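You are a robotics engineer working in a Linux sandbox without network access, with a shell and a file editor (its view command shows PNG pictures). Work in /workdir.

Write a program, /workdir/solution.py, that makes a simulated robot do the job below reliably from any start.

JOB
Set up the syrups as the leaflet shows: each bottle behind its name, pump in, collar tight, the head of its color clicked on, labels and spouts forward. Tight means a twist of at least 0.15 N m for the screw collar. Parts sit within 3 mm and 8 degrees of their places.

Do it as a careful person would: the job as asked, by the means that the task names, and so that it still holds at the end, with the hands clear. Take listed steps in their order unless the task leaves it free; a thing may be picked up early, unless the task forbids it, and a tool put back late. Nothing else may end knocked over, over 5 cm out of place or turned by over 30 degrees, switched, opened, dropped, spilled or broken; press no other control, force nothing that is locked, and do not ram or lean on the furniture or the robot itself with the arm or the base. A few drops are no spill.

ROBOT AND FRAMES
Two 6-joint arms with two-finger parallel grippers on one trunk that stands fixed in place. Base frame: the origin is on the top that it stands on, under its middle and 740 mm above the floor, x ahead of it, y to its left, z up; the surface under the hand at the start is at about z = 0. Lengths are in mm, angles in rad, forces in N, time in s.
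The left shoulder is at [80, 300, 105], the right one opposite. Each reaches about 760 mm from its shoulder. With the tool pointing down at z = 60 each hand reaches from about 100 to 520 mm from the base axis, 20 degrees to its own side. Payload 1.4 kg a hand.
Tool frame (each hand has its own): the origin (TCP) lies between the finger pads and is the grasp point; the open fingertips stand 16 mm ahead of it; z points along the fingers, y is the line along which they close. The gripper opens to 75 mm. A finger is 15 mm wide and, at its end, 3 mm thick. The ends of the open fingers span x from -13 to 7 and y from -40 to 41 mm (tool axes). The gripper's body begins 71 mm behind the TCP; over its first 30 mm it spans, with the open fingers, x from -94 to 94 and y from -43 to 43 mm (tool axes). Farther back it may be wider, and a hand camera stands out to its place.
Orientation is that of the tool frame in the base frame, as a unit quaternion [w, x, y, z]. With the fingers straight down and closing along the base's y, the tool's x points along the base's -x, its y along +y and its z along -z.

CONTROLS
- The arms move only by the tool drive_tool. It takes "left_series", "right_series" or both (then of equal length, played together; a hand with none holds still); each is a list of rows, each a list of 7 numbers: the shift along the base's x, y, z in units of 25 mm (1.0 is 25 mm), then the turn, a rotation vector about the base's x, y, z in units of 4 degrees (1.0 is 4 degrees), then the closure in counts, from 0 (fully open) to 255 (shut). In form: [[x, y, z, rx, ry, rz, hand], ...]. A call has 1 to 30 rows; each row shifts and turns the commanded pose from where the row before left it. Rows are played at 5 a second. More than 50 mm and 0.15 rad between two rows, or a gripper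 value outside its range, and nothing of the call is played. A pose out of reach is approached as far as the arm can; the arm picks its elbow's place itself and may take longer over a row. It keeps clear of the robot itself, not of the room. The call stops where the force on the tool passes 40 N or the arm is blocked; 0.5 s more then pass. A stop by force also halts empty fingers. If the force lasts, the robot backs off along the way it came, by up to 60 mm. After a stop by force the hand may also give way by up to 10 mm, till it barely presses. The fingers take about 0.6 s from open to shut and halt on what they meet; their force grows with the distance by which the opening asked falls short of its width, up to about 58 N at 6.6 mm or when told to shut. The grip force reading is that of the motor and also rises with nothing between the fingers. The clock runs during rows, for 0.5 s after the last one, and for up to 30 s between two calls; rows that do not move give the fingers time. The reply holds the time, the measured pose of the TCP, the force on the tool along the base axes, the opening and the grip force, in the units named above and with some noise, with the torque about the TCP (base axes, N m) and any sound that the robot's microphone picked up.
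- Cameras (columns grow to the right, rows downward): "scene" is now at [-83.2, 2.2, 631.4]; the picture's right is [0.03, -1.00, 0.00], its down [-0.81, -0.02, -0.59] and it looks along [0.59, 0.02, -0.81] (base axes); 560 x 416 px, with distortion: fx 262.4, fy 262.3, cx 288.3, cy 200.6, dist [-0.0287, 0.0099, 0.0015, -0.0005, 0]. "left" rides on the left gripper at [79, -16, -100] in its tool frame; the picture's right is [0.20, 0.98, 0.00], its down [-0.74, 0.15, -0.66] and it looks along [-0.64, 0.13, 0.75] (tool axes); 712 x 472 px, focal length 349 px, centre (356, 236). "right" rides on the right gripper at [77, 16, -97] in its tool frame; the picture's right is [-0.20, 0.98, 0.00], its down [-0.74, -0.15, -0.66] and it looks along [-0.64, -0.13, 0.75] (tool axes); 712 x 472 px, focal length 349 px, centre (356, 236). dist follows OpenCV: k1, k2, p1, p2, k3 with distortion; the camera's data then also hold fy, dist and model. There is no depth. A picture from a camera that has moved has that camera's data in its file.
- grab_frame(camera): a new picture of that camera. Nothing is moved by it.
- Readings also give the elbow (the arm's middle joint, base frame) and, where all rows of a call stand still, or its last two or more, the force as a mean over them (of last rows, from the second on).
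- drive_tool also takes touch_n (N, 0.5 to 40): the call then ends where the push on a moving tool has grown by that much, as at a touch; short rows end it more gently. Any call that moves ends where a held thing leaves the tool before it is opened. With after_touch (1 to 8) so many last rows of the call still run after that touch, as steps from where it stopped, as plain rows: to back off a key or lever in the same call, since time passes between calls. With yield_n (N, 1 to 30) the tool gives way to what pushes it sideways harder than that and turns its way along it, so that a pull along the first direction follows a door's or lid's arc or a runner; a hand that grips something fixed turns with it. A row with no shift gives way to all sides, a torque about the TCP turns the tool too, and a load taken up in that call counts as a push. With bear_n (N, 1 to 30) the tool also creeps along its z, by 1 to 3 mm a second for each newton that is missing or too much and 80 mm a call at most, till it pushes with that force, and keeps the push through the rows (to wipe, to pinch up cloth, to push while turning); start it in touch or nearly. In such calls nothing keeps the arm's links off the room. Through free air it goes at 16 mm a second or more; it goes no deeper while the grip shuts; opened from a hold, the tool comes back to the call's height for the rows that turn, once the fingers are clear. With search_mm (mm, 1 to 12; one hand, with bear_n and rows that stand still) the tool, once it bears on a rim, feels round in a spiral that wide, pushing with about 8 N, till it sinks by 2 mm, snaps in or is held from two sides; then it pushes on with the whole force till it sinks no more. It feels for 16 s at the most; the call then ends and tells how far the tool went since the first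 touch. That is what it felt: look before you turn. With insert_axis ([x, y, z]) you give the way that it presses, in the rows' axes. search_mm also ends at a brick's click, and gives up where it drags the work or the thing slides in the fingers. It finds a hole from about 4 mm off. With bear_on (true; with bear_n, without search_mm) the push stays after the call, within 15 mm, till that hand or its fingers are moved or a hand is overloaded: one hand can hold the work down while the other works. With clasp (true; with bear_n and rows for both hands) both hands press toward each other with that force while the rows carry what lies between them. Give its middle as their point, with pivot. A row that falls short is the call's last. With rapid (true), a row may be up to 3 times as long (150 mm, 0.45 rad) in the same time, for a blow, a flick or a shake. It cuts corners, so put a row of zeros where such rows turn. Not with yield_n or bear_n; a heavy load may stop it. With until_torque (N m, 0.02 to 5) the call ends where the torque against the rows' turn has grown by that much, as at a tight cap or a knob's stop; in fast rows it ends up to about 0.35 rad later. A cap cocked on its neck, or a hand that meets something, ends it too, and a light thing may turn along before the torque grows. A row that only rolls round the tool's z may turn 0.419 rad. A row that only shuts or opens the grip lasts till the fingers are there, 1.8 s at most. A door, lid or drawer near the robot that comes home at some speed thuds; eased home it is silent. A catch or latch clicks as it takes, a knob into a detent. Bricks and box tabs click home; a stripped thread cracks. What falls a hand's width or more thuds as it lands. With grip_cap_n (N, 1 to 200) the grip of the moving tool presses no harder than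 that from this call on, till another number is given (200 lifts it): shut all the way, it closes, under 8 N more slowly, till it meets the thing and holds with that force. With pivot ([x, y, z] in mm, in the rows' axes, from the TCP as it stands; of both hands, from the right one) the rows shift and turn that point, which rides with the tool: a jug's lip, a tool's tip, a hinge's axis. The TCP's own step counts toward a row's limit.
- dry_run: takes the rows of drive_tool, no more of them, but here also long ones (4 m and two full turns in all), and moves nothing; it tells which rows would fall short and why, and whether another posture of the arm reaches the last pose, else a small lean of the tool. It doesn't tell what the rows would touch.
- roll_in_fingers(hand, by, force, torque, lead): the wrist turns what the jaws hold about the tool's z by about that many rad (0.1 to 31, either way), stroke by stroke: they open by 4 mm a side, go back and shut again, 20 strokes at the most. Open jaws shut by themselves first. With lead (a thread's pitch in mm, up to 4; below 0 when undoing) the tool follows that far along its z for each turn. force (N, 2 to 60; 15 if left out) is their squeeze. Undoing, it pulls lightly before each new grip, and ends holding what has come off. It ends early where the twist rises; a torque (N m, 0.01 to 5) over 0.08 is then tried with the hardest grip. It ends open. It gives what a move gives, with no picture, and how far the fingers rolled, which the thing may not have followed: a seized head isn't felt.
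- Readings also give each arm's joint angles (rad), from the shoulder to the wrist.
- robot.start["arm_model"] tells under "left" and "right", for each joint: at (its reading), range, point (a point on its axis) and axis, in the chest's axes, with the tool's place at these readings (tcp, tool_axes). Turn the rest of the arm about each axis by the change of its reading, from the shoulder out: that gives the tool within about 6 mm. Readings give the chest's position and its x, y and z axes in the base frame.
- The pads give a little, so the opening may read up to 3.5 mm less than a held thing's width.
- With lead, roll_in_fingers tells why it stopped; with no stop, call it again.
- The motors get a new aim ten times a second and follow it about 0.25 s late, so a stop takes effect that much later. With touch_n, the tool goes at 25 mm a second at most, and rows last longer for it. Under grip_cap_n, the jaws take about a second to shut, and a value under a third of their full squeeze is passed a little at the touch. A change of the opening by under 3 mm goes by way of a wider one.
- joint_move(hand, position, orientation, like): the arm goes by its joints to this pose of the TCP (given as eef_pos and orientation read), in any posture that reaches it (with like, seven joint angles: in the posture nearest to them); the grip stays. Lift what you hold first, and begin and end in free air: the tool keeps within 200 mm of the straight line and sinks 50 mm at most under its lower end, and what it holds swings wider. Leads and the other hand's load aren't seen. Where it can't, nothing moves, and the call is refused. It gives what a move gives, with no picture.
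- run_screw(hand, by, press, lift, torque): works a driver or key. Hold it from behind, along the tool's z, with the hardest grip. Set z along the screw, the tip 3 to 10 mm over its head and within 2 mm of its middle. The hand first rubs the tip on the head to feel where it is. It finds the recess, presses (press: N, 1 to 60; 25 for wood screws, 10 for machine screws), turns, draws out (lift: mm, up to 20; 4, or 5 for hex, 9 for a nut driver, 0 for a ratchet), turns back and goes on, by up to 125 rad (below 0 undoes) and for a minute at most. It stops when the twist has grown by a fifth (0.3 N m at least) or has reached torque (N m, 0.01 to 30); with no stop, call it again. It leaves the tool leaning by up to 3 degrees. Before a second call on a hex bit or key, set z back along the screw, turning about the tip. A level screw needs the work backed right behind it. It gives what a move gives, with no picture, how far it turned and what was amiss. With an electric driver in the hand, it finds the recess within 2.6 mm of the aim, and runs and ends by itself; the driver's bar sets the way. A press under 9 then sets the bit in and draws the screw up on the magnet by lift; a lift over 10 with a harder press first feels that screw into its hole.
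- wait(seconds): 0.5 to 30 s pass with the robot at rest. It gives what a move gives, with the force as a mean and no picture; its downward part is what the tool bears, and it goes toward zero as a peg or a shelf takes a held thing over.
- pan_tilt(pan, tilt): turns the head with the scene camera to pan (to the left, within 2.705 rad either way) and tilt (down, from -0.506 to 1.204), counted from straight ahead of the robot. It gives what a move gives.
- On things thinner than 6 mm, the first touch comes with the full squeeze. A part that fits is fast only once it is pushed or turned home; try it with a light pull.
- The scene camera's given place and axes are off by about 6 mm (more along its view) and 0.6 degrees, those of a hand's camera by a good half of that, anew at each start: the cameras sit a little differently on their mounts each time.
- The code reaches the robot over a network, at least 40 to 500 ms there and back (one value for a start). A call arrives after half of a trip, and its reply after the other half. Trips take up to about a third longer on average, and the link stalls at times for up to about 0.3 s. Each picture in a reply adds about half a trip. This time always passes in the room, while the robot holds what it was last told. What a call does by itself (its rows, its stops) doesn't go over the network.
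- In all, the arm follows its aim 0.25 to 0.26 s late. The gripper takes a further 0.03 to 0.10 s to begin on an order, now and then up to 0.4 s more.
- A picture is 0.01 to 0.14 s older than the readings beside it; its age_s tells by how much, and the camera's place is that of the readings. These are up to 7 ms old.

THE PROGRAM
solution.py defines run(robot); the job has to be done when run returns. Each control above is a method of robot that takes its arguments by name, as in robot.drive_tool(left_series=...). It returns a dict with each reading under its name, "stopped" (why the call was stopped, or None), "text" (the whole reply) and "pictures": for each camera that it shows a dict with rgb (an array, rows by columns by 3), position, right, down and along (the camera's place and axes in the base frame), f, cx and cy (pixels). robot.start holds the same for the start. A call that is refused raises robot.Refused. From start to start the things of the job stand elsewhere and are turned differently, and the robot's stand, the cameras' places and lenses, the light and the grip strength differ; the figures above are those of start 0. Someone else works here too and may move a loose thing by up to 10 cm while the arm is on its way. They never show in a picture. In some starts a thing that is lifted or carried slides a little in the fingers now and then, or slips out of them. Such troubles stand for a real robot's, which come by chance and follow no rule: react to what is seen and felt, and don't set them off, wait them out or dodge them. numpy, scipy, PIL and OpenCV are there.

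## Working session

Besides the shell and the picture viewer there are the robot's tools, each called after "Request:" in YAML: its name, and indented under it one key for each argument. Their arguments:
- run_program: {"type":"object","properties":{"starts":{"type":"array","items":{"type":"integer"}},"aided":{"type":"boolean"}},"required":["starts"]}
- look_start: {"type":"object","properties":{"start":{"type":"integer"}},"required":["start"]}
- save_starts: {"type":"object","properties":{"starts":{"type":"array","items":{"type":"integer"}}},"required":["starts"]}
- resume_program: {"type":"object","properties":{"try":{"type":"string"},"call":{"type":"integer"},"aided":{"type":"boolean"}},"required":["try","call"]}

Start 0 reads:
clock: 0.0
left_eef_pos: [399.8, 297.4, 122.5]
left_orientation: [0.004, -0.004, 1.0, -0.003]
left_force: [-0.1, 0.5, 0.4]
left_ft_torque: [0.0, -0.01, 0.0]
left_gripper_width: 75.2
left_finger_force: 0.2
left_joint angles: [0.003, 0.431, 0.0, 1.309, 1.395, 1.566, 0.012]
left_elbow: [188.4, 296.1, 344.0]
right_eef_pos: [308.9, -296.9, 121.8]
right_orientation: [0.003, 0.004, 1.0, 0.003]
right_force: [-0.3, 0.0, -1.2]
right_ft_torque: [0.04, -0.01, -0.03]
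right_gripper_width: 75.0
right_finger_force: 0.0
right_joint angles: [0.005, 0.072, 0.0, 1.763, 1.299, 1.564, 0.014]
right_elbow: [99.0, -301.2, 368.3]
chest position: [-0.1, 0.0, 105.0]
chest axes: [[1.0, 0.0, 0.0], [0.0, 1.0, 0.0], [0.0, 0.0, 1.0]]
head pan, tilt: [0.028, 0.937]
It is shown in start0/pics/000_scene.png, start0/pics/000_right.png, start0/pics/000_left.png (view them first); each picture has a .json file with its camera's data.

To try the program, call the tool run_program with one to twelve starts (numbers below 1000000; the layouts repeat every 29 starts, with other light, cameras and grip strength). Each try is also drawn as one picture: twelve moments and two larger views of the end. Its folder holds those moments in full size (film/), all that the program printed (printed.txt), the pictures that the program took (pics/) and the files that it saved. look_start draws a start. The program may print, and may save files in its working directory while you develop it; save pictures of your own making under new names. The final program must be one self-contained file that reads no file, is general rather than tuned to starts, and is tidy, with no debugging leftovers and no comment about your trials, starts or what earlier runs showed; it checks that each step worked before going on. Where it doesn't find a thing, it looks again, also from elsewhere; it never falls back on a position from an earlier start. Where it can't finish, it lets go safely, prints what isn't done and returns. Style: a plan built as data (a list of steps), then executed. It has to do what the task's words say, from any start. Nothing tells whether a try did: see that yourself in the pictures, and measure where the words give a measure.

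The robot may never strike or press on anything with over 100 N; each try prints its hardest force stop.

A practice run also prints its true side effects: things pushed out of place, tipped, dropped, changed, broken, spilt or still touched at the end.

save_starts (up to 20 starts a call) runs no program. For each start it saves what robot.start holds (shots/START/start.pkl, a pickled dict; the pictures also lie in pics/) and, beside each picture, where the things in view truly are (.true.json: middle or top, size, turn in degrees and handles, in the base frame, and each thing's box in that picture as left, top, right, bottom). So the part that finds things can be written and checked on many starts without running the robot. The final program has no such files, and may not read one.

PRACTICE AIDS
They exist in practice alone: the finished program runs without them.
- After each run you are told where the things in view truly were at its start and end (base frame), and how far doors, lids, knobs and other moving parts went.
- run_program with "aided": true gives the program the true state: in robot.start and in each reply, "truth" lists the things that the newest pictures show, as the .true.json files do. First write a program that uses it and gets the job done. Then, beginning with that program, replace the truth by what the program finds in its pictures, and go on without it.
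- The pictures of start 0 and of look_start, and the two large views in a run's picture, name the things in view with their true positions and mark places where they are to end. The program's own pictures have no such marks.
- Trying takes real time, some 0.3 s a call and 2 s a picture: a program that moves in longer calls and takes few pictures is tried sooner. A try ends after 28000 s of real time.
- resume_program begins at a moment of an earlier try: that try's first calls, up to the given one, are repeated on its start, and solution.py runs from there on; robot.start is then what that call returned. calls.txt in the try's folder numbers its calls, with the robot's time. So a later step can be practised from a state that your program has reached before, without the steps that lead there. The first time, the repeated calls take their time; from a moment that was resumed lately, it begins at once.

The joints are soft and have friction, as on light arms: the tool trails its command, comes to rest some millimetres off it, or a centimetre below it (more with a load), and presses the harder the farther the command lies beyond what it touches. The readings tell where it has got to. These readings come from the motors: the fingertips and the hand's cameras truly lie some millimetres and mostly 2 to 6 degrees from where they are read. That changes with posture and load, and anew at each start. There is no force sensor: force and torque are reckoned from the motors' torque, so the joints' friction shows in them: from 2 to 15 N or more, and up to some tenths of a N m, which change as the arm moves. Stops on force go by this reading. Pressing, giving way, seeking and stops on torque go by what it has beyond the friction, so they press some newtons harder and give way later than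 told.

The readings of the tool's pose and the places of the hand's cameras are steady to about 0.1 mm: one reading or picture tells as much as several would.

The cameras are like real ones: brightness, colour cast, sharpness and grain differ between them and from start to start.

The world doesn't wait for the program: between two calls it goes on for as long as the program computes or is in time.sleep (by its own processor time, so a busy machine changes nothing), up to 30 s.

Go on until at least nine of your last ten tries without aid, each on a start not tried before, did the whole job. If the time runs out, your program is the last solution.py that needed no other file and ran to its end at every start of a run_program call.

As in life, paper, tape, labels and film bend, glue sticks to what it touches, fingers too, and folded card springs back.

```bash
cd /workdir; ls -laR . | head -50; cat start0/pics/*.json; nproc; free -g; python3 -c "import cv2, scipy, numpy; print(cv2.__version__, scipy.__version__, numpy.__version__)"; python3 --version; pip list 2>/dev/null
```

```text
.:
total 16
drwxr-xr-x  4 agent agent 4096 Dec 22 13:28 .
drwxr-xr-x 22 root  root  4096 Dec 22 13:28 ..
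drwxr-xr-x  2 agent agent 4096 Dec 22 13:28 pics
drwxr-xr-x  3 agent agent 4096 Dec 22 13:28 start0

./pics:
total 8
drwxr-xr-x 2 agent agent 4096 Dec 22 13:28 .
drwxr-xr-x 4 agent agent 4096 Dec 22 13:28 ..

./start0:
total 12
drwxr-xr-x 3 agent agent 4096 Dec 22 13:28 .
drwxr-xr-x 4 agent agent 4096 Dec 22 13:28 ..
drwxr-xr-x 2 agent agent 4096 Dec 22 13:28 pics

./start0/pics:
total 1048
drwxr-xr-x 2 agent agent   4096 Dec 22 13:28 .
drwxr-xr-x 3 agent agent   4096 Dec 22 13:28 ..
-rw-r--r-- 1 agent agent    196 Jan  1  1970 000_left.json
-rw-r--r-- 1 agent agent 385388 Jan  1  1970 000_left.png
-rw-r--r-- 1 agent agent    197 Jan  1  1970 000_right.json
-rw-r--r-- 1 agent agent 364285 Jan  1  1970 000_right.png
-rw-r--r-- 1 agent agent    272 Jan  1  1970 000_scene.json
-rw-r--r-- 1 agent agent 298772 Jan  1  1970 000_scene.png
{"position": [320.8, 280.6, 221.4], "right": [-0.2112, 0.9774, -0.0059], "down": [0.7314, 0.1621, 0.6624], "along": [0.6485, 0.1356, -0.7491], "f": 349.0, "cx": 356.0, "cy": 236.0, "age_s": 0.021}{"position": [231.3, -279.6, 218.8], "right": [0.2094, 0.9778, 0.0102], "down": [0.7315, -0.1635, 0.6619], "along": [0.6489, -0.1312, -0.7494], "f": 349.0, "cx": 356.0, "cy": 236.0, "age_s": 0.044}{"position": [-83.2, 2.2, 631.4], "right": [0.0283, -0.9996, 0.0], "down": [-0.8061, -0.0228, -0.5914], "along": [0.5911, 0.0167, -0.8064], "f": 262.4, "cx": 288.3, "cy": 200.6, "fy": 262.3, "dist": [-0.0287, 0.0099, 0.0015, -0.0005, 0], "model": "radial", "age_s": 0.033}2
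               total        used        free      shared  buff/cache   available
Mem:               3           0           3           0           0           3
Swap:              0           0           0
4.12.0 1.16.1 2.3.5
Python 3.13.15
```

View /workdir/start0/pics/000_scene.png

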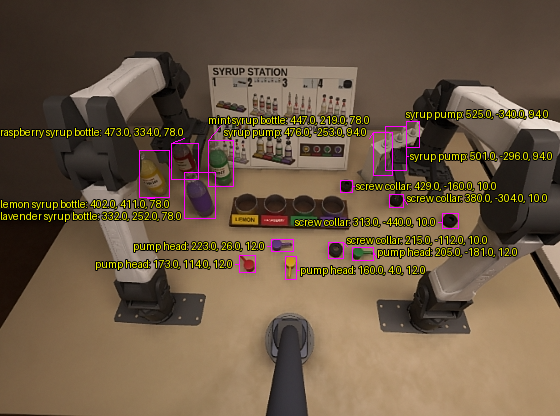

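View /workdir/start0/pics/000_right.png

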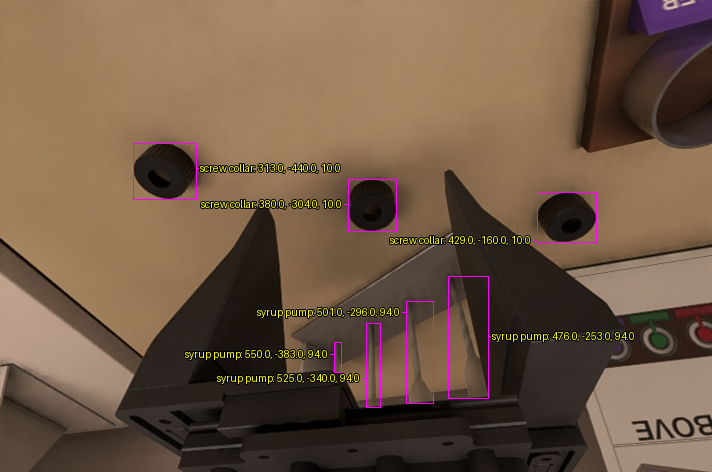

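View /workdir/start0/pics/000_left.png

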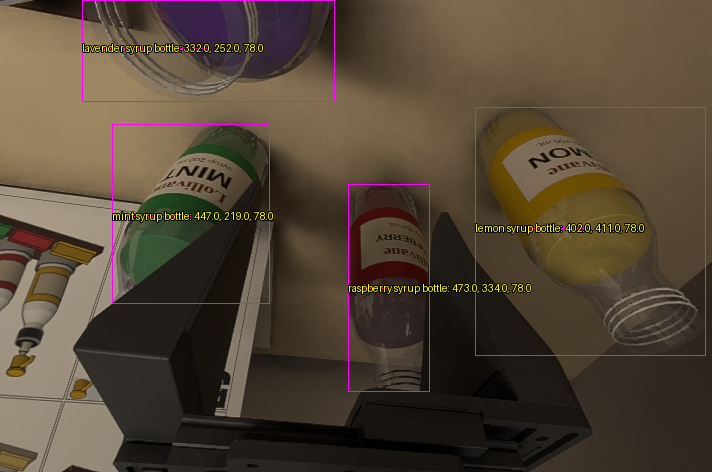

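Request:
save_starts:
  starts: [0,1,2,3,4,5,6,7,8,9,10,11,12,13,14]

```text
shots/0: start.pkl, pics/000_scene.true.json, pics/000_right.true.json, pics/000_left.true.json
shots/1: start.pkl, pics/000_scene.true.json, pics/000_right.true.json, pics/000_left.true.json
shots/2: start.pkl, pics/000_scene.true.json, pics/000_right.true.json, pics/000_left.true.json
shots/3: start.pkl, pics/000_scene.true.json, pics/000_right.true.json, pics/000_left.true.json
shots/4: start.pkl, pics/000_scene.true.json, pics/000_right.true.json, pics/000_left.true.json
shots/5: start.pkl, pics/000_scene.true.json, pics/000_right.true.json, pics/000_left.true.json
shots/6: start.pkl, pics/000_scene.true.json, pics/000_right.true.json, pics/000_left.true.json
shots/7: start.pkl, pics/000_scene.true.json, pics/000_right.true.json, pics/000_left.true.json
shots/8: start.pkl, pics/000_scene.true.json, pics/000_right.true.json, pics/000_left.true.json
shots/9: start.pkl, pics/000_scene.true.json, pics/000_right.true.json, pics/000_left.true.json
shots/10: start.pkl, pics/000_scene.true.json, pics/000_right.true.json, pics/000_left.true.json
shots/11: start.pkl, pics/000_scene.true.json, pics/000_right.true.json, pics/000_left.true.json
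shots/12: start.pkl, pics/000_scene.true.json, pics/000_right.true.json, pics/000_left.true.json
shots/13: start.pkl, pics/000_scene.true.json, pics/000_right.true.json, pics/000_left.true.json
shots/14: start.pkl, pics/000_scene.true.json, pics/000_right.true.json, pics/000_left.true.json
```

Request:
look_start:
  start: 1

```text
clock: 0.0
left_eef_pos: [389.5, 218.0, 130.1]
left_orientation: [0.003, 0.005, 1.0, -0.006]
left_force: [-0.3, 0.0, -0.2]
left_ft_torque: [-0.02, -0.02, -0.04]
left_gripper_width: 75.1
left_finger_force: 0.0
left_joint angles: [0.213, 0.426, 0.0, 1.283, 1.422, 1.56, 0.204]
left_elbow: [185.1, 273.8, 344.9]
right_eef_pos: [399.6, -297.4, 130.7]
right_orientation: [0.004, 0.004, 1.0, 0.003]
right_force: [-0.4, 0.5, 0.0]
right_ft_torque: [0.05, 0.0, 0.0]
right_gripper_width: 75.2
right_finger_force: 0.1
right_joint angles: [0.003, 0.435, 0.0, 1.271, 1.431, 1.564, 0.012]
right_elbow: [191.5, -300.5, 348.7]
chest position: [0.1, 0.1, 104.8]
chest axes: [[1.0, 0.0, 0.0], [0.0, 1.0, 0.0], [0.0, 0.0, 1.0]]
head pan, tilt: [-0.019, 0.85]
pictures: runs/002_start1/pics/000_scene.png, runs/002_start1/pics/000_right.png, runs/002_start1/pics/000_left.png
```

```bash
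cd /workdir; cat shots/0/pics/000_scene.true.json; echo; ls shots/0/pics; python3 -c "
import pickle
d=pickle.load(open('shots/0/start.pkl','rb'))
for k,v in d.items():
    if k=='pictures':
        for c,p in v.items(): print(c,{a:(b.shape if a=='rgb' else b) for a,b in p.items()})
    else: print(k,':',v)
"
```

```text
{"time_s": 0.0, "things": [{"name": "lemon syrup bottle", "centre": [402.0, 411.0, 78.0], "size": [52.0, 52.0, 155.0], "yaw": -87.0, "tilt": 0, "foot_top_z": [0.0, 155.0], "box": [139, 150, 169, 197]}, {"name": "syrup pump", "centre": [476.0, -253.0, 94.0], "size": [26.0, 26.0, 170.0], "yaw": -61.0, "tilt": 0, "foot_top_z": [9.0, 179.0], "box": [373, 132, 392, 175]}, {"name": "raspberry syrup bottle", "centre": [473.0, 334.0, 78.0], "size": [52.0, 52.0, 155.0], "yaw": -112.0, "tilt": 0, "foot_top_z": [0.0, 155.0], "box": [171, 143, 198, 179]}, {"name": "syrup pump", "centre": [501.0, -296.0, 94.0], "size": [26.0, 26.0, 170.0], "yaw": -61.0, "tilt": 0, "foot_top_z": [9.0, 179.0], "box": [385, 126, 406, 170]}, {"name": "mint syrup bottle", "centre": [447.0, 219.0, 78.0], "size": [52.0, 52.0, 155.0], "yaw": -87.0, "tilt": 0, "foot_top_z": [0.0, 155.0], "box": [208, 140, 233, 186]}, {"name": "syrup pump", "centre": [525.0, -340.0, 94.0], "size": [26.0, 26.0, 170.0], "yaw": -61.0, "tilt": 0, "foot_top_z": [9.0, 179.0], "box": [406, 121, 419, 147]}, {"name": "lavender syrup bottle", "centre": [332.0, 252.0, 78.0], "size": [52.0, 52.0, 155.0], "yaw": 129.0, "tilt": 0, "foot_top_z": [0.0, 155.0], "box": [184, 172, 215, 218]}, {"name": "syrup pump", "centre": [550.0, -383.0, 94.0], "size": [26.0, 26.0, 170.0], "yaw": -61.0, "tilt": 0, "foot_top_z": [9.0, 179.0]}, {"name": "screw collar", "centre": [215.0, -112.0, 10.0], "size": [36.0, 36.0, 20.0], "yaw": -125.0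, "tilt": 0, "foot_top_z": [0.0, 20.0], "box": [328, 242, 343, 258]}, {"name": "pump head", "centre": [160.0, 4.0, 12.0], "size": [26.0, 54.0, 24.0], "yaw": -93.0, "tilt": 0, "foot_top_z": [0.0, 24.0], "box": [285, 256, 296, 279]}, {"name": "screw collar", "centre": [429.0, -160.0, 10.0], "size": [36.0, 36.0, 20.0], "yaw": -122.0, "tilt": 0, "foot_top_z": [0.0, 20.0], "box": [340, 180, 352, 192]}, {"name": "pump head", "centre": [173.0, 114.0, 12.0], "size": [26.0, 54.0, 24.0], "yaw": 135.0, "tilt": 0, "foot_top_z": [0.0, 24.0], "box": [239, 255, 255, 272]}, {"name": "screw collar", "centre": [380.0, -304.0, 10.0], "size": [36.0, 36.0, 20.0], "yaw": -56.0, "tilt": 0, "foot_top_z": [0.0, 20.0], "box": [389, 194, 403, 207]}, {"name": "pump head", "centre": [205.0, -181.0, 12.0], "size": [26.0, 54.0, 24.0], "yaw": 3.0, "tilt": 0, "foot_top_z": [0.0, 24.0], "box": [352, 247, 373, 260]}, {"name": "screw collar", "centre": [313.0, -440.0, 10.0], "size": [36.0, 36.0, 20.0], "yaw": -109.0, "tilt": 0, "foot_top_z": [0.0, 20.0], "box": [442, 213, 458, 228]}, {"name": "pump head", "centre": [223.0, 26.0, 12.0], "size": [26.0, 54.0, 24.0], "yaw": 6.0, "tilt": 0, "foot_top_z": [0.0, 24.0], "box": [271, 239, 293, 251]}]}
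000_left.json
000_left.png
000_left.true.json
000_right.json
000_right.png
000_right.true.json
000_scene.json
000_scene.png
000_scene.true.json
stopped : None
text : clock: 0.0
left_eef_pos: [399.8, 297.4, 122.5]
left_orientation: [0.004, -0.004, 1.0, -0.003]
left_force: [-0.1, 0.5, 0.4]
left_ft_torque: [0.0, -0.01, 0.0]
left_gripper_width: 75.2
left_finger_force: 0.2
left_joint angles: [0.003, 0.431, 0.0, 1.309, 1.395, 1.566, 0.012]
left_elbow: [188.4, 296.1, 344.0]
right_eef_pos: [308.9, -296.9, 121.8]
right_orientation: [0.003, 0.004, 1.0, 0.003]
right_force: [-0.3, 0.0, -1.2]
right_ft_torque: [0.04, -0.01, -0.03]
right_gripper_width: 75.0
right_finger_force: 0.0
right_joint angles: [0.005, 0.072, 0.0, 1.763, 1.299, 1.564, 0.014]
right_elbow: [99.0, -301.2, 368.3]
chest position: [-0.1, 0.0, 105.0]
chest axes: [[1.0, 0.0, 0.0], [0.0, 1.0, 0.0], [0.0, 0.0, 1.0]]
head pan, tilt: [0.028, 0.937]
clock : 0.0
left_eef_pos : [399.8, 297.4, 122.5]
left_orientation : [0.004, -0.004, 1.0, -0.003]
left_force : [-0.1, 0.5, 0.4]
left_ft_torque : [0.0, -0.01, 0.0]
left_gripper_width : 75.2
left_finger_force : 0.2
left_joint angles : [0.003, 0.431, 0.0, 1.309, 1.395, 1.566, 0.012]
left_elbow : [188.4, 296.1, 344.0]
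right_eef_pos : [308.9, -296.9, 121.8]
right_orientation : [0.003, 0.004, 1.0, 0.003]
right_force : [-0.3, 0.0, -1.2]
right_ft_torque : [0.04, -0.01, -0.03]
right_gripper_width : 75.0
right_finger_force : 0.0
right_joint angles : [0.005, 0.072, 0.0, 1.763, 1.299, 1.564, 0.014]
right_elbow : [99.0, -301.2, 368.3]
chest position : [-0.1, 0.0, 105.0]
chest axes : [[1.0, 0.0, 0.0], [0.0, 1.0, 0.0], [0.0, 0.0, 1.0]]
head pan, tilt : [0.028, 0.937]
scene {'position': array([-83.2,   2.2, 631.4]), 'right': array([ 0.0283, -0.9996,  0.    ]), 'down': array([-0.8061, -0.0228, -0.5914]), 'along': array([ 0.5911,  0.0167, -0.8064]), 'f': 262.4, 'cx': 288.3, 'cy': 200.6, 'fy': 262.3, 'dist': array([-0.0287,  0.0099,  0.0015, -0.0005,  0.    ]), 'model': 'radial', 'age_s': 0.033, 'rgb': (416, 560, 3)}
right {'position': array([ 231.3, -279.6,  218.8]), 'right': array([0.2094, 0.9778, 0.0102]), 'down': array([ 0.7315, -0.1635,  0.6619]), 'along': array([ 0.6489, -0.1312, -0.7494]), 'f': 349.0, 'cx': 356.0, 'cy': 236.0, 'age_s': 0.044, 'rgb': (472, 712, 3)}
left {'position': array([320.8, 280.6, 221.4]), 'right': array([-0.2112,  0.9774, -0.0059]), 'down': array([0.7314, 0.1621, 0.6624]), 'along': array([ 0.6485,  0.1356, -0.7491]), 'f': 349.0, 'cx': 356.0, 'cy': 236.0, 'age_s': 0.021, 'rgb': (472, 712, 3)}
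arm_model : {'left': {'at': [0.00419, 0.4311, 0.0, 1.3083, 1.39417, 1.56504, 0.01134], 'range': [[-2.58309, 3.01942], [-1.53589, 2.05949], [0.0, 0.0], [0.03491, 3.05433], [-1.53589, 1.53589], [0.03491, 3.10669], [-2.05949, 2.05949]], 'point': [[60.0, 300.0, -40.9], [80.0, 299.9, 0.0], [80.0, 299.9, 0.0], [190.3, 299.4, 239.9], [441.9, 298.4, 257.9], [482.0, 298.2, 184.2], [442.8, 298.2, 148.6]], 'axis': [[0.0, 0.0, -1.0], [0.0042, 1.0, 0.0], [0.0, 0.0, 0.0], [0.0042, 1.0, 0.0], [0.0042, 1.0, 0.0], [1.0, -0.0042, 0.0081], [-0.0081, 0.0058, 1.0]], 'slides': [False, False, False, False, False, False, False], 'tcp': [399.9, 297.1, 17.3], 'tool_axes': [[-0.9999, -0.0072, -0.008], [-0.0072, 1.0, -0.0059], [0.0081, -0.0058, -1.0]]}, 'right': {'at': [0.00593, 0.07121, 0.0, 1.76313, 1.29922, 1.56364, 0.01414], 'range': [[-2.58309, 3.01942], [-1.53589, 2.05949], [0.0, 0.0], [0.03491, 3.05433], [-1.53589, 1.53589], [0.03491, 3.10669], [-2.05949, 2.05949]], 'point': [[60.0, -300.0, -40.9], [80.0, -299.9, 0.0], [80.0, -299.9, 0.0], [98.8, -299.7, 263.4], [351.0, -298.2, 257.5], [391.0, -298.0, 183.8], [351.8, -298.0, 148.2]], 'axis': [[0.0, 0.0, 1.0], [-0.0059, 1.0, 0.0], [0.0, 0.0, 0.0], [-0.0059, 1.0, 0.0], [-0.0059, 1.0, 0.0], [-1.0, -0.0059, -0.0079], [0.0078, 0.0072, -0.9999]], 'slides': [False, False, False, False, False, False, False], 'tcp': [308.8, -296.7, 16.8], 'tool_axes': [[-0.9999, 0.0082, -0.0078], [0.0082, 0.9999, 0.0073], [0.0078, 0.0072, -0.9999]]}}
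```

Request:
save_starts:
  starts: [15,16,17,18,19,20,21,22,23,24,25,26,27,28]

```text
shots/15: start.pkl, pics/000_scene.true.json, pics/000_right.true.json, pics/000_left.true.json
shots/16: start.pkl, pics/000_scene.true.json, pics/000_right.true.json, pics/000_left.true.json
shots/17: start.pkl, pics/000_scene.true.json, pics/000_right.true.json, pics/000_left.true.json
shots/18: start.pkl, pics/000_scene.true.json, pics/000_right.true.json, pics/000_left.true.json
shots/19: start.pkl, pics/000_scene.true.json, pics/000_right.true.json, pics/000_left.true.json
shots/20: start.pkl, pics/000_scene.true.json, pics/000_right.true.json, pics/000_left.true.json
shots/21: start.pkl, pics/000_scene.true.json, pics/000_right.true.json, pics/000_left.true.json
shots/22: start.pkl, pics/000_scene.true.json, pics/000_right.true.json, pics/000_left.true.json
shots/23: start.pkl, pics/000_scene.true.json, pics/000_right.true.json, pics/000_left.true.json
shots/24: start.pkl, pics/000_scene.true.json, pics/000_right.true.json, pics/000_left.true.json
shots/25: start.pkl, pics/000_scene.true.json, pics/000_right.true.json, pics/000_left.true.json
shots/26: start.pkl, pics/000_scene.true.json, pics/000_right.true.json, pics/000_left.true.json
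shots/27: start.pkl, pics/000_scene.true.json, pics/000_right.true.json, pics/000_left.true.json
shots/28: start.pkl, pics/000_scene.true.json, pics/000_right.true.json, pics/000_left.true.json
```

View /workdir/runs/002_start1/pics/000_scene.png

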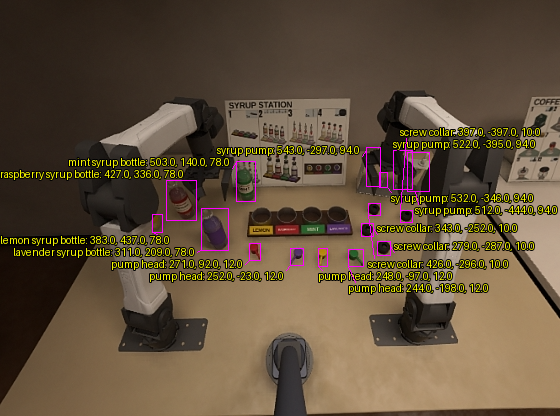

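```bash
cd /workdir; mkdir -p tmp; cat > tmp/mont.py <<'E'
import pickle, numpy as np, cv2, json
from PIL import Image
ims=[]
for s in range(29):
    d=pickle.load(open(f'shots/{s}/start.pkl','rb'))
    im=d['pictures']['scene']['rgb'].copy()
    im=im[40:340,60:520].copy()
    cv2.putText(im,str(s),(5,20),0,0.7,(255,255,0),2)
    ims.append(im)
ims.append(ims[0]*0)
for k in range(0,30,12):
    sub=ims[k:k+12]
    while len(sub)%3: sub.append(ims[0]*0)
    Image.fromarray(np.vstack([np.hstack(sub[i:i+3]) for i in range(0,len(sub),3)])).save(f'tmp/m{k}.png')
for s in range(29):
    d=pickle.load(open(f'shots/{s}/start.pkl','rb'))
    th={}
    for c in ('scene','left','right'):
        for t in json.load(open(f'shots/{s}/pics/000_{c}.true.json'))['things']:
            th[(t['name'],tuple(t['centre']))]=t
    print(s,'L',d['left_eef_pos'],'R',d['right_eef_pos'], d['head pan, tilt'], d['pictures']['scene']['position'])
    for n in ('bottle','syrup pump','collar','head'):
        print('   ',n,' '.join(f"{t['name'][:3] if n=='bottle' else ''}({t['centre'][0]:.0f},{t['centre'][1]:.0f}|{t['yaw']:.0f})" for t in th.values() if n in t['name']))
    o=[t for t in th.values() if not any(n in t['name'] for n in ('bottle','syrup pump','collar','head'))]
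    if o: print(o)
    sz={(t['name'][-6:],tuple(t['size']),tuple(t['foot_top_z'])) for t in th.values()}
    if s==0: sz0=sz
    elif sz!=sz0: print(sz)
E
python3 tmp/mont.py
```

```text
0 L [399.8, 297.4, 122.5] R [308.9, -296.9, 121.8] [0.028, 0.937] [-83.2   2.2 631.4]
    bottle lem(402,411|-87) ras(473,334|-112) min(447,219|-87) lav(332,252|129)
    syrup pump (476,-253|-61) (501,-296|-61) (525,-340|-61) (550,-383|-61)
    collar (215,-112|-125) (429,-160|-122) (380,-304|-56) (313,-440|-109)
    head (160,4|-93) (173,114|135) (205,-181|3) (223,26|6)
1 L [389.5, 218.0, 130.1] R [399.6, -297.4, 130.7] [-0.019, 0.85] [-78.   -1.6 638.4]
    bottle lem(383,437|96) ras(427,336|-73) min(503,140|-89) lav(311,209|166)
    syrup pump (543,-297|-102) (532,-346|-102) (522,-395|-102) (512,-444|-102)
    collar (343,-252|-66) (279,-287|-71) (426,-296|-87) (397,-397|5)
    head (248,-97|-106) (271,92|-60) (244,-198|-59) (252,-23|-126)
2 L [399.3, 297.3, 134.6] R [308.7, -296.0, 133.6] [0.026, 0.967] [-85.    2.  629.2]
    bottle lem(566,464|54) ras(444,409|-31) min(446,320|-54) lav(298,325|-62)
    syrup pump (436,-222|-88) (438,-272|-88) (440,-322|-88) (442,-372|-88)
    collar (309,-140|-87) (209,-248|-62) (201,-164|-68) (321,-247|86)
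    head (176,26|-71) (197,290|149) (191,-65|-82) (185,145|-130)
3 L [399.3, 296.2, 134.0] R [400.0, -296.5, 130.5] [-0.086, 0.871] [-79.4  -6.9 636.8]
    bottle lem(540,361|-71) ras(396,218|-114) min(503,95|-83) lav(386,135|73)
    syrup pump (573,-323|-94) (570,-373|-94) (566,-423|-94) (563,-473|-94)
    collar (313,-310|-119) (428,-306|-76) (422,-461|-100)
    head (236,-136|-33) (245,57|-74) (227,-253|-20) (247,-20|-118)
[{'name': 'drying stand', 'centre': [568.0, -398.0, 68.0], 'size': [220.0, 80.0, 135.0], 'yaw': -94.0, 'tilt': 0, 'foot_top_z': [0.0, 135.0], 'box': [163, 236, 432, 419]}]
{('p pump', (26.0, 26.0, 170.0), (9.0, 179.0)), ('bottle', (52.0, 52.0, 155.0), (0.0, 155.0)), (' stand', (220.0, 80.0, 135.0), (0.0, 135.0)), ('collar', (36.0, 36.0, 20.0), (0.0, 20.0)), ('p head', (26.0, 54.0, 24.0), (0.0, 24.0))}
4 L [308.8, 297.1, 130.1] R [308.7, -296.9, 129.3] [0.106, 0.991] [-87.    7.8 627.5]
    bottle lem(347,466|166) ras(447,383|-69) min(396,239|-84) lav(229,313|-60)
    syrup pump (471,-207|-109) (455,-254|-109) (438,-301|-109) (422,-349|-109)
    collar (371,-50|-106) (270,-231|-108) (233,-300|-73) (330,-282|2)
    head (130,15|-100) (160,186|-125) (132,-90|-89) (158,80|-85)
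5 L [398.9, 296.7, 122.9] R [309.0, -555.3, 132.1] [0.003, 0.937] [-8.310e+01  3.000e-01  6.315e+02]
    bottle lem(337,389|-31) ras(375,291|-84) min(435,211|-79) lav(361,202|-89)
    syrup pump (466,-316|-79) (475,-365|-79) (484,-414|-79) (494,-463|-79)
    collar (427,-150|-115) (269,-248|-115) (322,-353|-59) (230,-423|-79)
    head (218,-73|-113) (214,121|-105) (210,-148|-87) (208,46|-109)
6 L [399.6, 296.2, 121.6] R [308.8, -297.0, 121.0] [-0.033, 0.979] [-85.9  -2.4 628.3]
    bottle lem(330,355|136) ras(304,266|21) min(397,175|-105) lav(318,186|-93)
    syrup pump (501,-303|-113) (481,-349|-113) (462,-395|-113) (443,-441|-113)
    collar (185,-204|-100) (286,-272|-70) (206,-431|-80) (336,-345|-91)
    head (154,-62|-118) (112,30|-83) (96,-135|172) (177,47|-180)
7 L [399.7, 296.8, 130.7] R [399.2, -298.5, 130.6] [-0.227, 0.998] [-88.9 -16.4 627. ]
    bottle lem(656,318|41) ras(434,283|-138) min(491,83|-109) lav(311,157|-63)
    syrup pump (485,-321|-93) (482,-371|-93) (480,-421|-93) (477,-471|-93)
    collar (270,-260|-85) (354,-304|-70) (263,-351|-100) (234,-544|96)
    head (255,-128|-33) (252,29|-90) (232,-196|-85) (238,-51|-127)
8 L [398.9, 298.1, 131.3] R [247.9, -484.0, 130.9] [-0.03, 0.904] [-81.   -2.3 634.2]
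    bottle lem(401,366|-43) ras(556,266|-103) min(497,144|-99) lav(347,235|-118)
    syrup pump (498,-302|-97) (491,-351|-97) (485,-401|-97) (479,-451|-97)
    collar (472,-200|-101) (350,-274|-173) (282,-338|-117) (274,-415|-67)
    head (241,-59|157) (224,97|-127) (234,-216|-146) (230,16|-96)
9 L [400.0, 296.3, 129.8] R [399.5, -296.7, 130.8] [-0.248, 0.792] [-77.5 -20.9 643.3]
    bottle lem(590,245|-135) ras(379,211|-69) min(491,-1|-92) lav(312,125|-68)
    syrup pump (503,-391|-81) (511,-441|-81) (520,-490|-81) (528,-539|-81)
    collar (406,-351|-74) (305,-433|17) (252,-361|94) (267,-576|-84)
    head (257,-226|-77) (252,-50|-118) (314,-354|2) (270,-107|-92)
10 L [400.1, 296.4, 130.6] R [399.8, -297.9, 130.7] [-0.054, 0.871] [-79.3  -4.4 636.7]
    bottle lem(463,418|-70) ras(444,290|-98) min(496,174|-97) lav(376,194|-74)
    syrup pump (553,-292|-82) (559,-341|-82) (566,-391|-82) (573,-440|-82)
    collar (341,-260|-64) (456,-289|-67) (345,-331|-100)
    head (241,-42|-136) (272,147|-171) (252,-150|-125) (264,73|159)
[{'name': 'drying stand', 'centre': [563.0, -366.0, 68.0], 'size': [220.0, 80.0, 135.0], 'yaw': -82.0, 'tilt': 0, 'foot_top_z': [0.0, 135.0], 'box': [276, 214, 498, 436]}]
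{('p pump', (26.0, 26.0, 170.0), (9.0, 179.0)), ('bottle', (52.0, 52.0, 155.0), (0.0, 155.0)), (' stand', (220.0, 80.0, 135.0), (0.0, 135.0)), ('collar', (36.0, 36.0, 20.0), (0.0, 20.0)), ('p head', (26.0, 54.0, 24.0), (0.0, 24.0))}
11 L [399.9, 296.7, 123.7] R [308.4, -296.5, 122.9] [-0.182, 1.086] [-94.3 -12.  620.8]
    bottle lem(308,346|165) ras(291,220|-126) min(386,20|-104) lav(267,127|-109)
    syrup pump (403,-379|-81) (411,-428|-81) (419,-477|-81) (426,-527|-81)
    collar (309,-363|-76) (195,-463|2) (305,-482|-83)
    head (167,-166|-78) (117,-25|-94) (172,-279|-16) (140,-114|-93)
[{'name': 'pump rack', 'centre': [275.0, -140.0, 22.0], 'size': [330.0, 94.0, 44.0], 'yaw': -90.0, 'tilt': 0, 'foot_top_z': [0.0, 44.0], 'box': [322, 0, 712, 145]}]
{('p pump', (26.0, 26.0, 170.0), (9.0, 179.0)), ('p rack', (330.0, 94.0, 44.0), (0.0, 44.0)), ('bottle', (52.0, 52.0, 155.0), (0.0, 155.0)), ('collar', (36.0, 36.0, 20.0), (0.0, 20.0)), ('p head', (26.0, 54.0, 24.0), (0.0, 24.0))}
12 L [399.2, 297.2, 124.2] R [319.1, -246.0, 126.1] [-0.003, 1.004] [-8.750e+01 -3.000e-01  6.265e+02]
    bottle lem(465,425|47) ras(305,327|-116) min(382,138|-85) lav(362,244|-107)
    syrup pump (421,-243|-103) (409,-292|-113) (398,-340|-103) (386,-389|-103)
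    collar (217,-243|4) (274,-210|-73) (212,-322|-104) (284,-414|-80)
    head (125,-26|-73) (147,128|-95) (172,-144|-68) (116,56|-120)
13 L [397.3, 300.5, 133.8] R [399.4, -296.1, 135.3] [0.173, 0.909] [-82.6  13.5 633.6]
    bottle lem(361,502|54) ras(451,426|-131) min(488,241|-99) lav(337,286|-103)
    syrup pump (489,-129|-89) (489,-179|-89) (490,-229|-89) (490,-279|-89)
    collar (321,-143|-107) (309,-251|114) (393,-244|-78) (270,-340|-73)
    head (251,-9|-146) (156,103|-98) (242,-84|51) (251,124|-78)
14 L [399.8, 297.0, 138.8] R [399.6, -296.5, 130.7] [-0.061, 0.944] [-83.7  -4.6 631. ]
    bottle lem(443,365|-97) ras(488,261|-68) min(497,109|-94) lav(376,234|-174)
    syrup pump (517,-304|-102) (507,-353|-102) (496,-402|-102) (485,-451|-102)
    collar (380,-247|13) (499,-212|-64) (264,-337|118) (328,-408|-81)
    head (224,-89|-99) (167,1|145) (244,-211|-46) (264,78|-154)
15 L [399.7, 296.7, 132.0] R [399.6, -297.3, 130.9] [0.03, 0.819] [-76.3   2.5 641.1]
    bottle lem(477,442|-24) ras(414,298|-73) min(491,195|-145) lav(322,205|-67)
    syrup pump (573,-289|-113) (554,-335|-113) (535,-381|-113) (515,-428|-113)
    collar (293,-271|-77) (423,-262|-97) (297,-382|-111) (318,-465|-60)
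    head (271,-98|-75) (292,73|11) (186,-72|-80) (255,-12|-122)
16 L [399.2, 297.0, 134.4] R [399.9, -296.9, 130.6] [-0.113, 0.902] [-81.4  -8.9 634.2]
    bottle lem(444,372|140) ras(431,210|-77) min(495,128|-86) lav(361,115|-102)
    syrup pump (478,-430|-60) (502,-473|-60) (527,-516|-60) (552,-560|-60)
    collar (483,-231|-123) (477,-334|-105) (259,-356|-119) (260,-525|-81)
    head (257,-177|-114) (163,-123|-50) (257,-283|-86) (274,-42|-118)
17 L [399.7, 296.7, 114.9] R [201.8, -516.7, 130.8] [-0.124, 1.042] [-90.6  -8.7 623.9]
    bottle lem(403,305|107) ras(390,215|-65) min(438,102|-81) lav(354,127|-102)
    syrup pump (474,-370|-87) (477,-420|-87) (479,-470|-87) (482,-520|-87)
    collar (438,-182|-92) (213,-279|-113) (189,-421|-83) (260,-411|-56)
    head (175,-130|-96) (171,26|-147) (177,-219|-68) (175,-44|-74)
18 L [400.1, 296.2, 130.3] R [399.8, -296.9, 130.5] [-0.007, 0.908] [-8.130e+01 -5.000e-01  6.339e+02]
    bottle lem(517,368|-73) ras(485,280|-110) min(475,106|-102) lav(326,187|-98)
    syrup pump (525,-297|-83) (531,-346|-83) (538,-396|-83) (544,-445|-83)
    collar (316,-258|-108) (333,-323|144) (434,-398|173) (403,-319|-77)
    head (241,-120|-102) (258,113|99) (233,-228|4) (236,-7|-49)
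19 L [399.6, 298.9, 133.7] R [399.4, -296.5, 134.3] [-0.038, 0.941] [-83.5  -2.9 631.2]
    bottle lem(331,314|-87) ras(470,285|-72) min(427,77|-78) lav(349,189|-113)
    syrup pump (537,-292|-105) (524,-340|-105) (511,-388|-105) (497,-436|-105)
    collar (406,-290|-93) (292,-289|-106) (402,-415|134) (404,-492|-112)
    head (179,-72|-113) (154,2|-97) (175,-216|74) (233,18|66)
20 L [399.4, 296.9, 124.3] R [244.7, -491.0, 124.1] [0.002, 1.021] [-8.850e+01  1.000e-01  6.251e+02]
    bottle lem(457,429|-124) ras(319,322|-87) min(394,137|9) lav(243,198|-70)
    syrup pump (401,-289|-68) (421,-336|-68) (440,-382|-68) (459,-428|-68)
    collar (290,-245|-115) (171,-316|-88) (309,-377|-67) (228,-453|-97)
    head (169,-80|-106) (103,52|-83) (139,-148|-21) (175,-13|-97)
21 L [389.6, 218.7, 133.2] R [399.3, -296.4, 133.1] [-0.014, 0.937] [-83.1  -1.1 631.5]
    bottle lem(457,394|-78) ras(412,315|-108) min(502,147|-85) lav(279,213|-82)
    syrup pump (479,-286|-88) (481,-336|-88) (483,-386|-88) (485,-436|-88)
    collar (492,-207|-88) (291,-247|-121) (302,-332|-115) (340,-396|-101)
    head (212,-42|-45) (185,77|-107) (191,-147|138) (262,34|-29)
22 L [308.6, 296.7, 129.5] R [308.3, -296.9, 130.4] [0.0, 0.939] [-8.320e+01 -1.000e-01  6.314e+02]
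    bottle lem(405,405|167) ras(499,341|-116) min(470,141|-74) lav(396,237|-118)
    syrup pump (463,-262|-87) (465,-312|-87) (468,-362|-87) (470,-412|-87)
    collar (371,-193|-83) (472,-174|-133) (358,-274|-60) (275,-281|-121)
    head (206,25|-79) (201,111|-52) (263,-156|-113) (294,60|-172)
23 L [399.4, 296.6, 124.1] R [399.2, -296.2, 145.8] [0.003, 0.934] [-8.280e+01  3.000e-01  6.318e+02]
    bottle lem(545,329|164) ras(356,267|-120) min(438,193|-76) lav(243,209|-117)
    syrup pump (447,-312|-77) (457,-361|-77) (469,-409|-77) (480,-458|-77)
    collar (441,-165|-2) (236,-284|-125) (303,-335|-59) (212,-349|-86)
    head (190,-89|-88) (324,184|108) (185,-171|-64) (212,34|-127)
24 L [399.3, 296.4, 130.4] R [389.9, -218.3, 130.8] [-0.016, 0.974] [-85.5  -1.1 628.7]
    bottle lem(368,367|-166) ras(457,309|-109) min(448,119|-81) lav(349,213|-78)
    syrup pump (470,-297|-80) (479,-346|-80) (488,-396|-80) (497,-445|-80)
    collar (245,-250|-83) (344,-297|-66) (241,-316|-61) (361,-391|-101)
    head (170,-106|-62) (191,68|-67) (226,-179|22) (199,-37|-167)
25 L [389.7, 219.2, 134.8] R [400.0, -297.9, 119.3] [0.065, 0.913] [-81.8   5.  633.4]
    bottle lem(439,450|-107) ras(561,385|-78) min(428,357|-88) lav(328,320|-121)
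    syrup pump (505,-219|-96) (501,-268|-96) (497,-320|-85) (491,-369|-95)
    collar (337,-147|172) (410,-180|-78) (252,-284|-122) (351,-277|-2)
    head (264,37|-108) (252,219|39) (267,-48|-108) (213,93|-98)
26 L [399.6, 296.8, 130.3] R [400.0, -297.1, 130.6] [-0.082, 0.916] [-82.   -6.4 633.2]
    bottle lem(626,370|-100) ras(385,301|-120) min(485,134|-93) lav(374,204|-100)
    syrup pump (526,-316|-93) (524,-366|-93) (521,-416|-93) (518,-465|-93)
    collar (313,-266|-95) (285,-209|-101) (388,-254|-70)
    head (211,-61|-102) (188,126|-152) (263,-128|-69) (257,52|-38)
[{'name': 'drying stand', 'centre': [522.0, -391.0, 68.0], 'size': [220.0, 80.0, 135.0], 'yaw': -93.0, 'tilt': 0, 'foot_top_z': [0.0, 135.0], 'box': [69, 199, 420, 401]}]
{('p pump', (26.0, 26.0, 170.0), (9.0, 179.0)), ('bottle', (52.0, 52.0, 155.0), (0.0, 155.0)), (' stand', (220.0, 80.0, 135.0), (0.0, 135.0)), ('collar', (36.0, 36.0, 20.0), (0.0, 20.0)), ('p head', (26.0, 54.0, 24.0), (0.0, 24.0))}
27 L [389.4, 218.8, 130.4] R [399.7, -296.8, 130.5] [-0.021, 0.791] [-74.8  -1.8 643.5]
    bottle lem(381,354|-49) ras(563,289|-115) min(488,139|-87) lav(343,193|-89)
    syrup pump (522,-320|-88) (524,-370|-88) (526,-420|-88) (528,-470|-88)
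    collar (477,-145|-60) (347,-253|-67) (266,-330|-59) (424,-335|-83)
    head (254,-82|-45) (268,63|87) (258,-228|-34) (232,-6|42)
28 L [308.7, 296.3, 129.8] R [399.8, -297.4, 130.4] [0.03, 0.96] [-84.6   2.3 629.8]
    bottle lem(395,438|65) ras(542,362|-168) min(494,256|-89) lav(399,251|-69)
    syrup pump (483,-274|-56) (511,-316|-56) (538,-357|-56) (566,-399|-56)
    collar (469,-98|-121) (263,-262|-70) (364,-289|-64) (379,-443|-54)
    head (264,16|10) (124,81|15) (262,-144|-88) (227,165|-148)
```

View /workdir/tmp/m0.png

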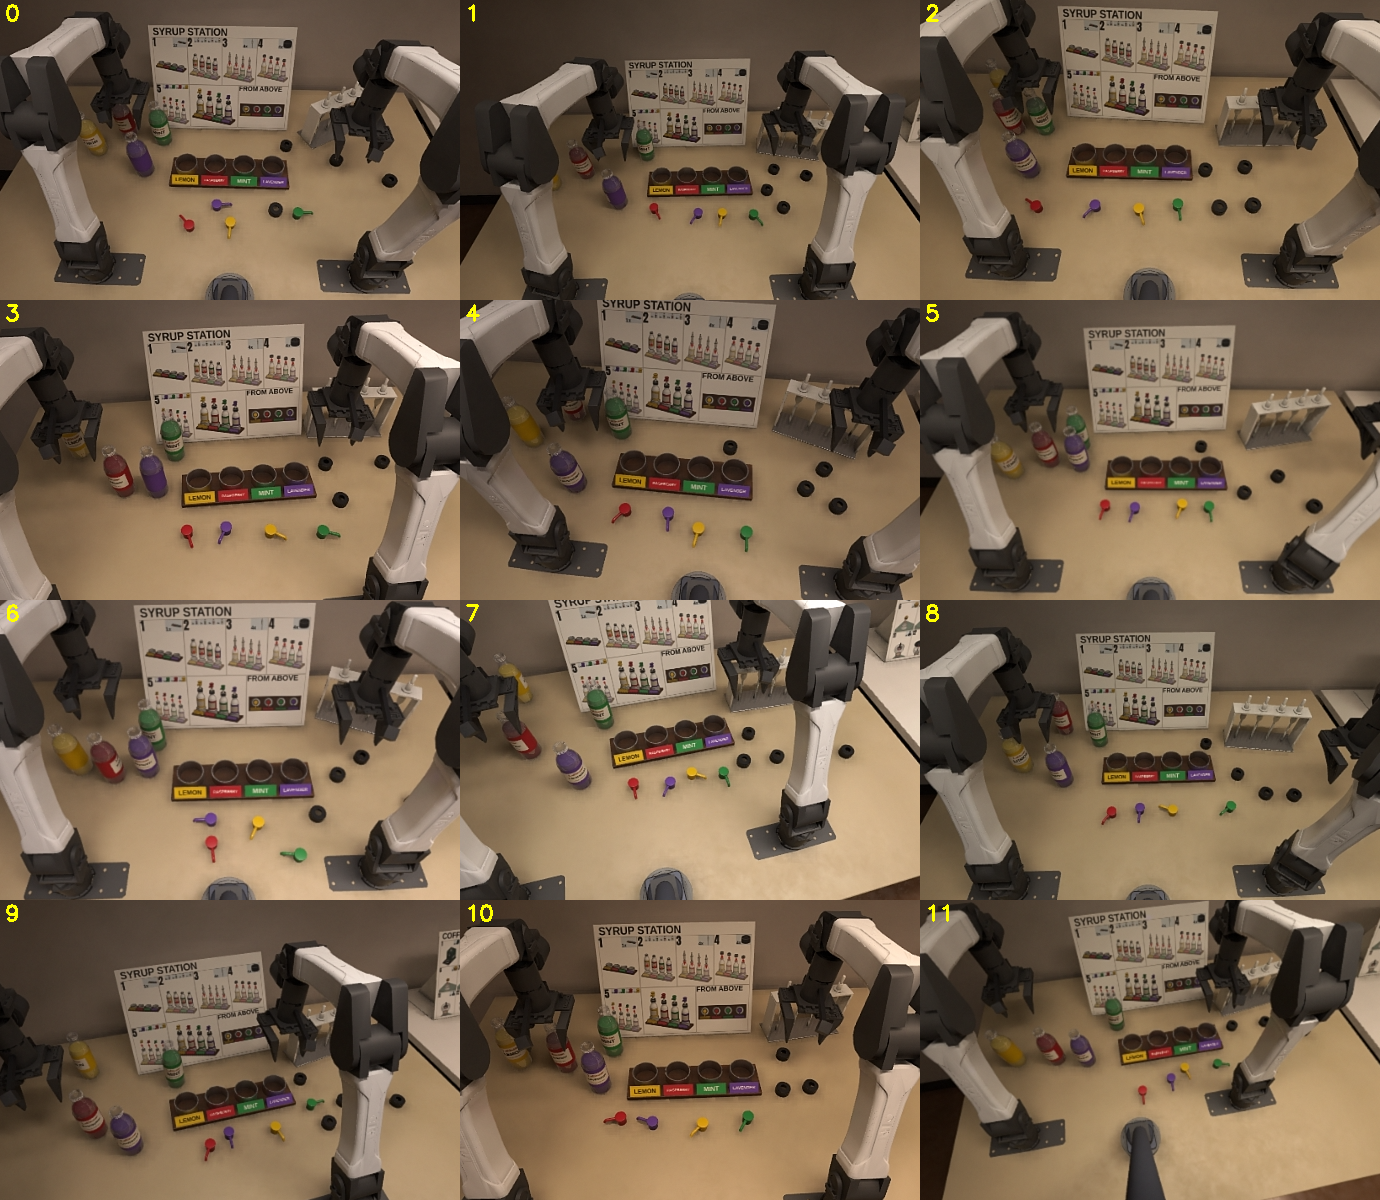

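```bash
cd /workdir; cat > solution.py <<'E'
import numpy as np, time, pickle
from scipy.spatial.transform import Rotation as Rot
def q2R(q): return Rot.from_quat([q[1],q[2],q[3],q[0]]).as_matrix()
DOWN=np.diag([-1.,1,-1])
def ori(yaw,pitch=0,roll=0):
    return Rot.from_euler('z',yaw,degrees=True).as_matrix()@Rot.from_euler('y',-pitch,degrees=True).as_matrix()@DOWN@Rot.from_euler('z',roll,degrees=True).as_matrix()
def run(robot):
    st=robot.start
    cmd={h:[np.array(st[h+'_eef_pos']),q2R(st[h+'_orientation'])] for h in('left','right')}
    log=[]
    def move(h,p,R,g=0,step=35,**kw):
        p=np.array(p,float);p0,R0=cmd[h]
        rv=Rot.from_matrix(R@R0.T).as_rotvec()
        n=int(max(1,np.ceil(np.linalg.norm(p-p0)/step),np.ceil(np.linalg.norm(rv)/0.12)))
        rows=[list((p-p0)/25/n)+list(np.degrees(rv)/4/n)+[g]]*n
        t=time.time()
        r=robot.drive_tool(**{h+'_series':rows},**kw)
        cmd[h]=[p,R]
        print('move',h,p,'real %.1f'%(time.time()-t),r['clock'],r['stopped'],np.round(np.array(r[h+'_eef_pos'])-p,1),np.round(np.degrees(Rot.from_matrix(q2R(r[h+'_orientation'])@R.T).as_rotvec()),1),r[h+'_force'],list(r['pictures']))
        return r
    def pic(c):
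        t=time.time()
        r=robot.grab_frame(camera=c); log.append(r); print('pic',c,'%.1f'%(time.time()-t),r.get('clock'))
        return r
    r=move('right',[309,-297,300],ori(0)); print(r['text']); print({k:v for k,v in r.items() if k not in('text','pictures')})
    move('left',[400,297,300],ori(0))
    move('left',[250,450,300],ori(40))
    move('right',[380,-60,260],ori(10,30)); r=pic('right'); print(r['text']); print({k:v for k,v in r.items() if k not in('text','pictures')})
    move('right',[480,-80,230],ori(10,35)); pic('right')
    move('right',[480,20,230],ori(10,35)); pic('right')
    move('right',[480,110,230],ori(15,35)); pic('right')
    move('right',[480,90,130],ori(15,35)); pic('right')
    move('right',[470,-60,120],ori(10,35)); pic('right')
    move('right',[330,0,120],ori(10,0)); pic('right')
    move('right',[215,-112,50],ori(10,0)); pic('right')
    move('right',[223,26,50],ori(10,0)); pic('right')
    move('right',[380,-250,200],ori(0,30)); pic('right')
    move('right',[440,-320,190],ori(29,45)); pic('right')
    move('right',[250,-450,300],ori(-40)); pic('scene')
    pickle.dump(log,open('log.pkl','wb'))
E
```

```text
(no output)
```

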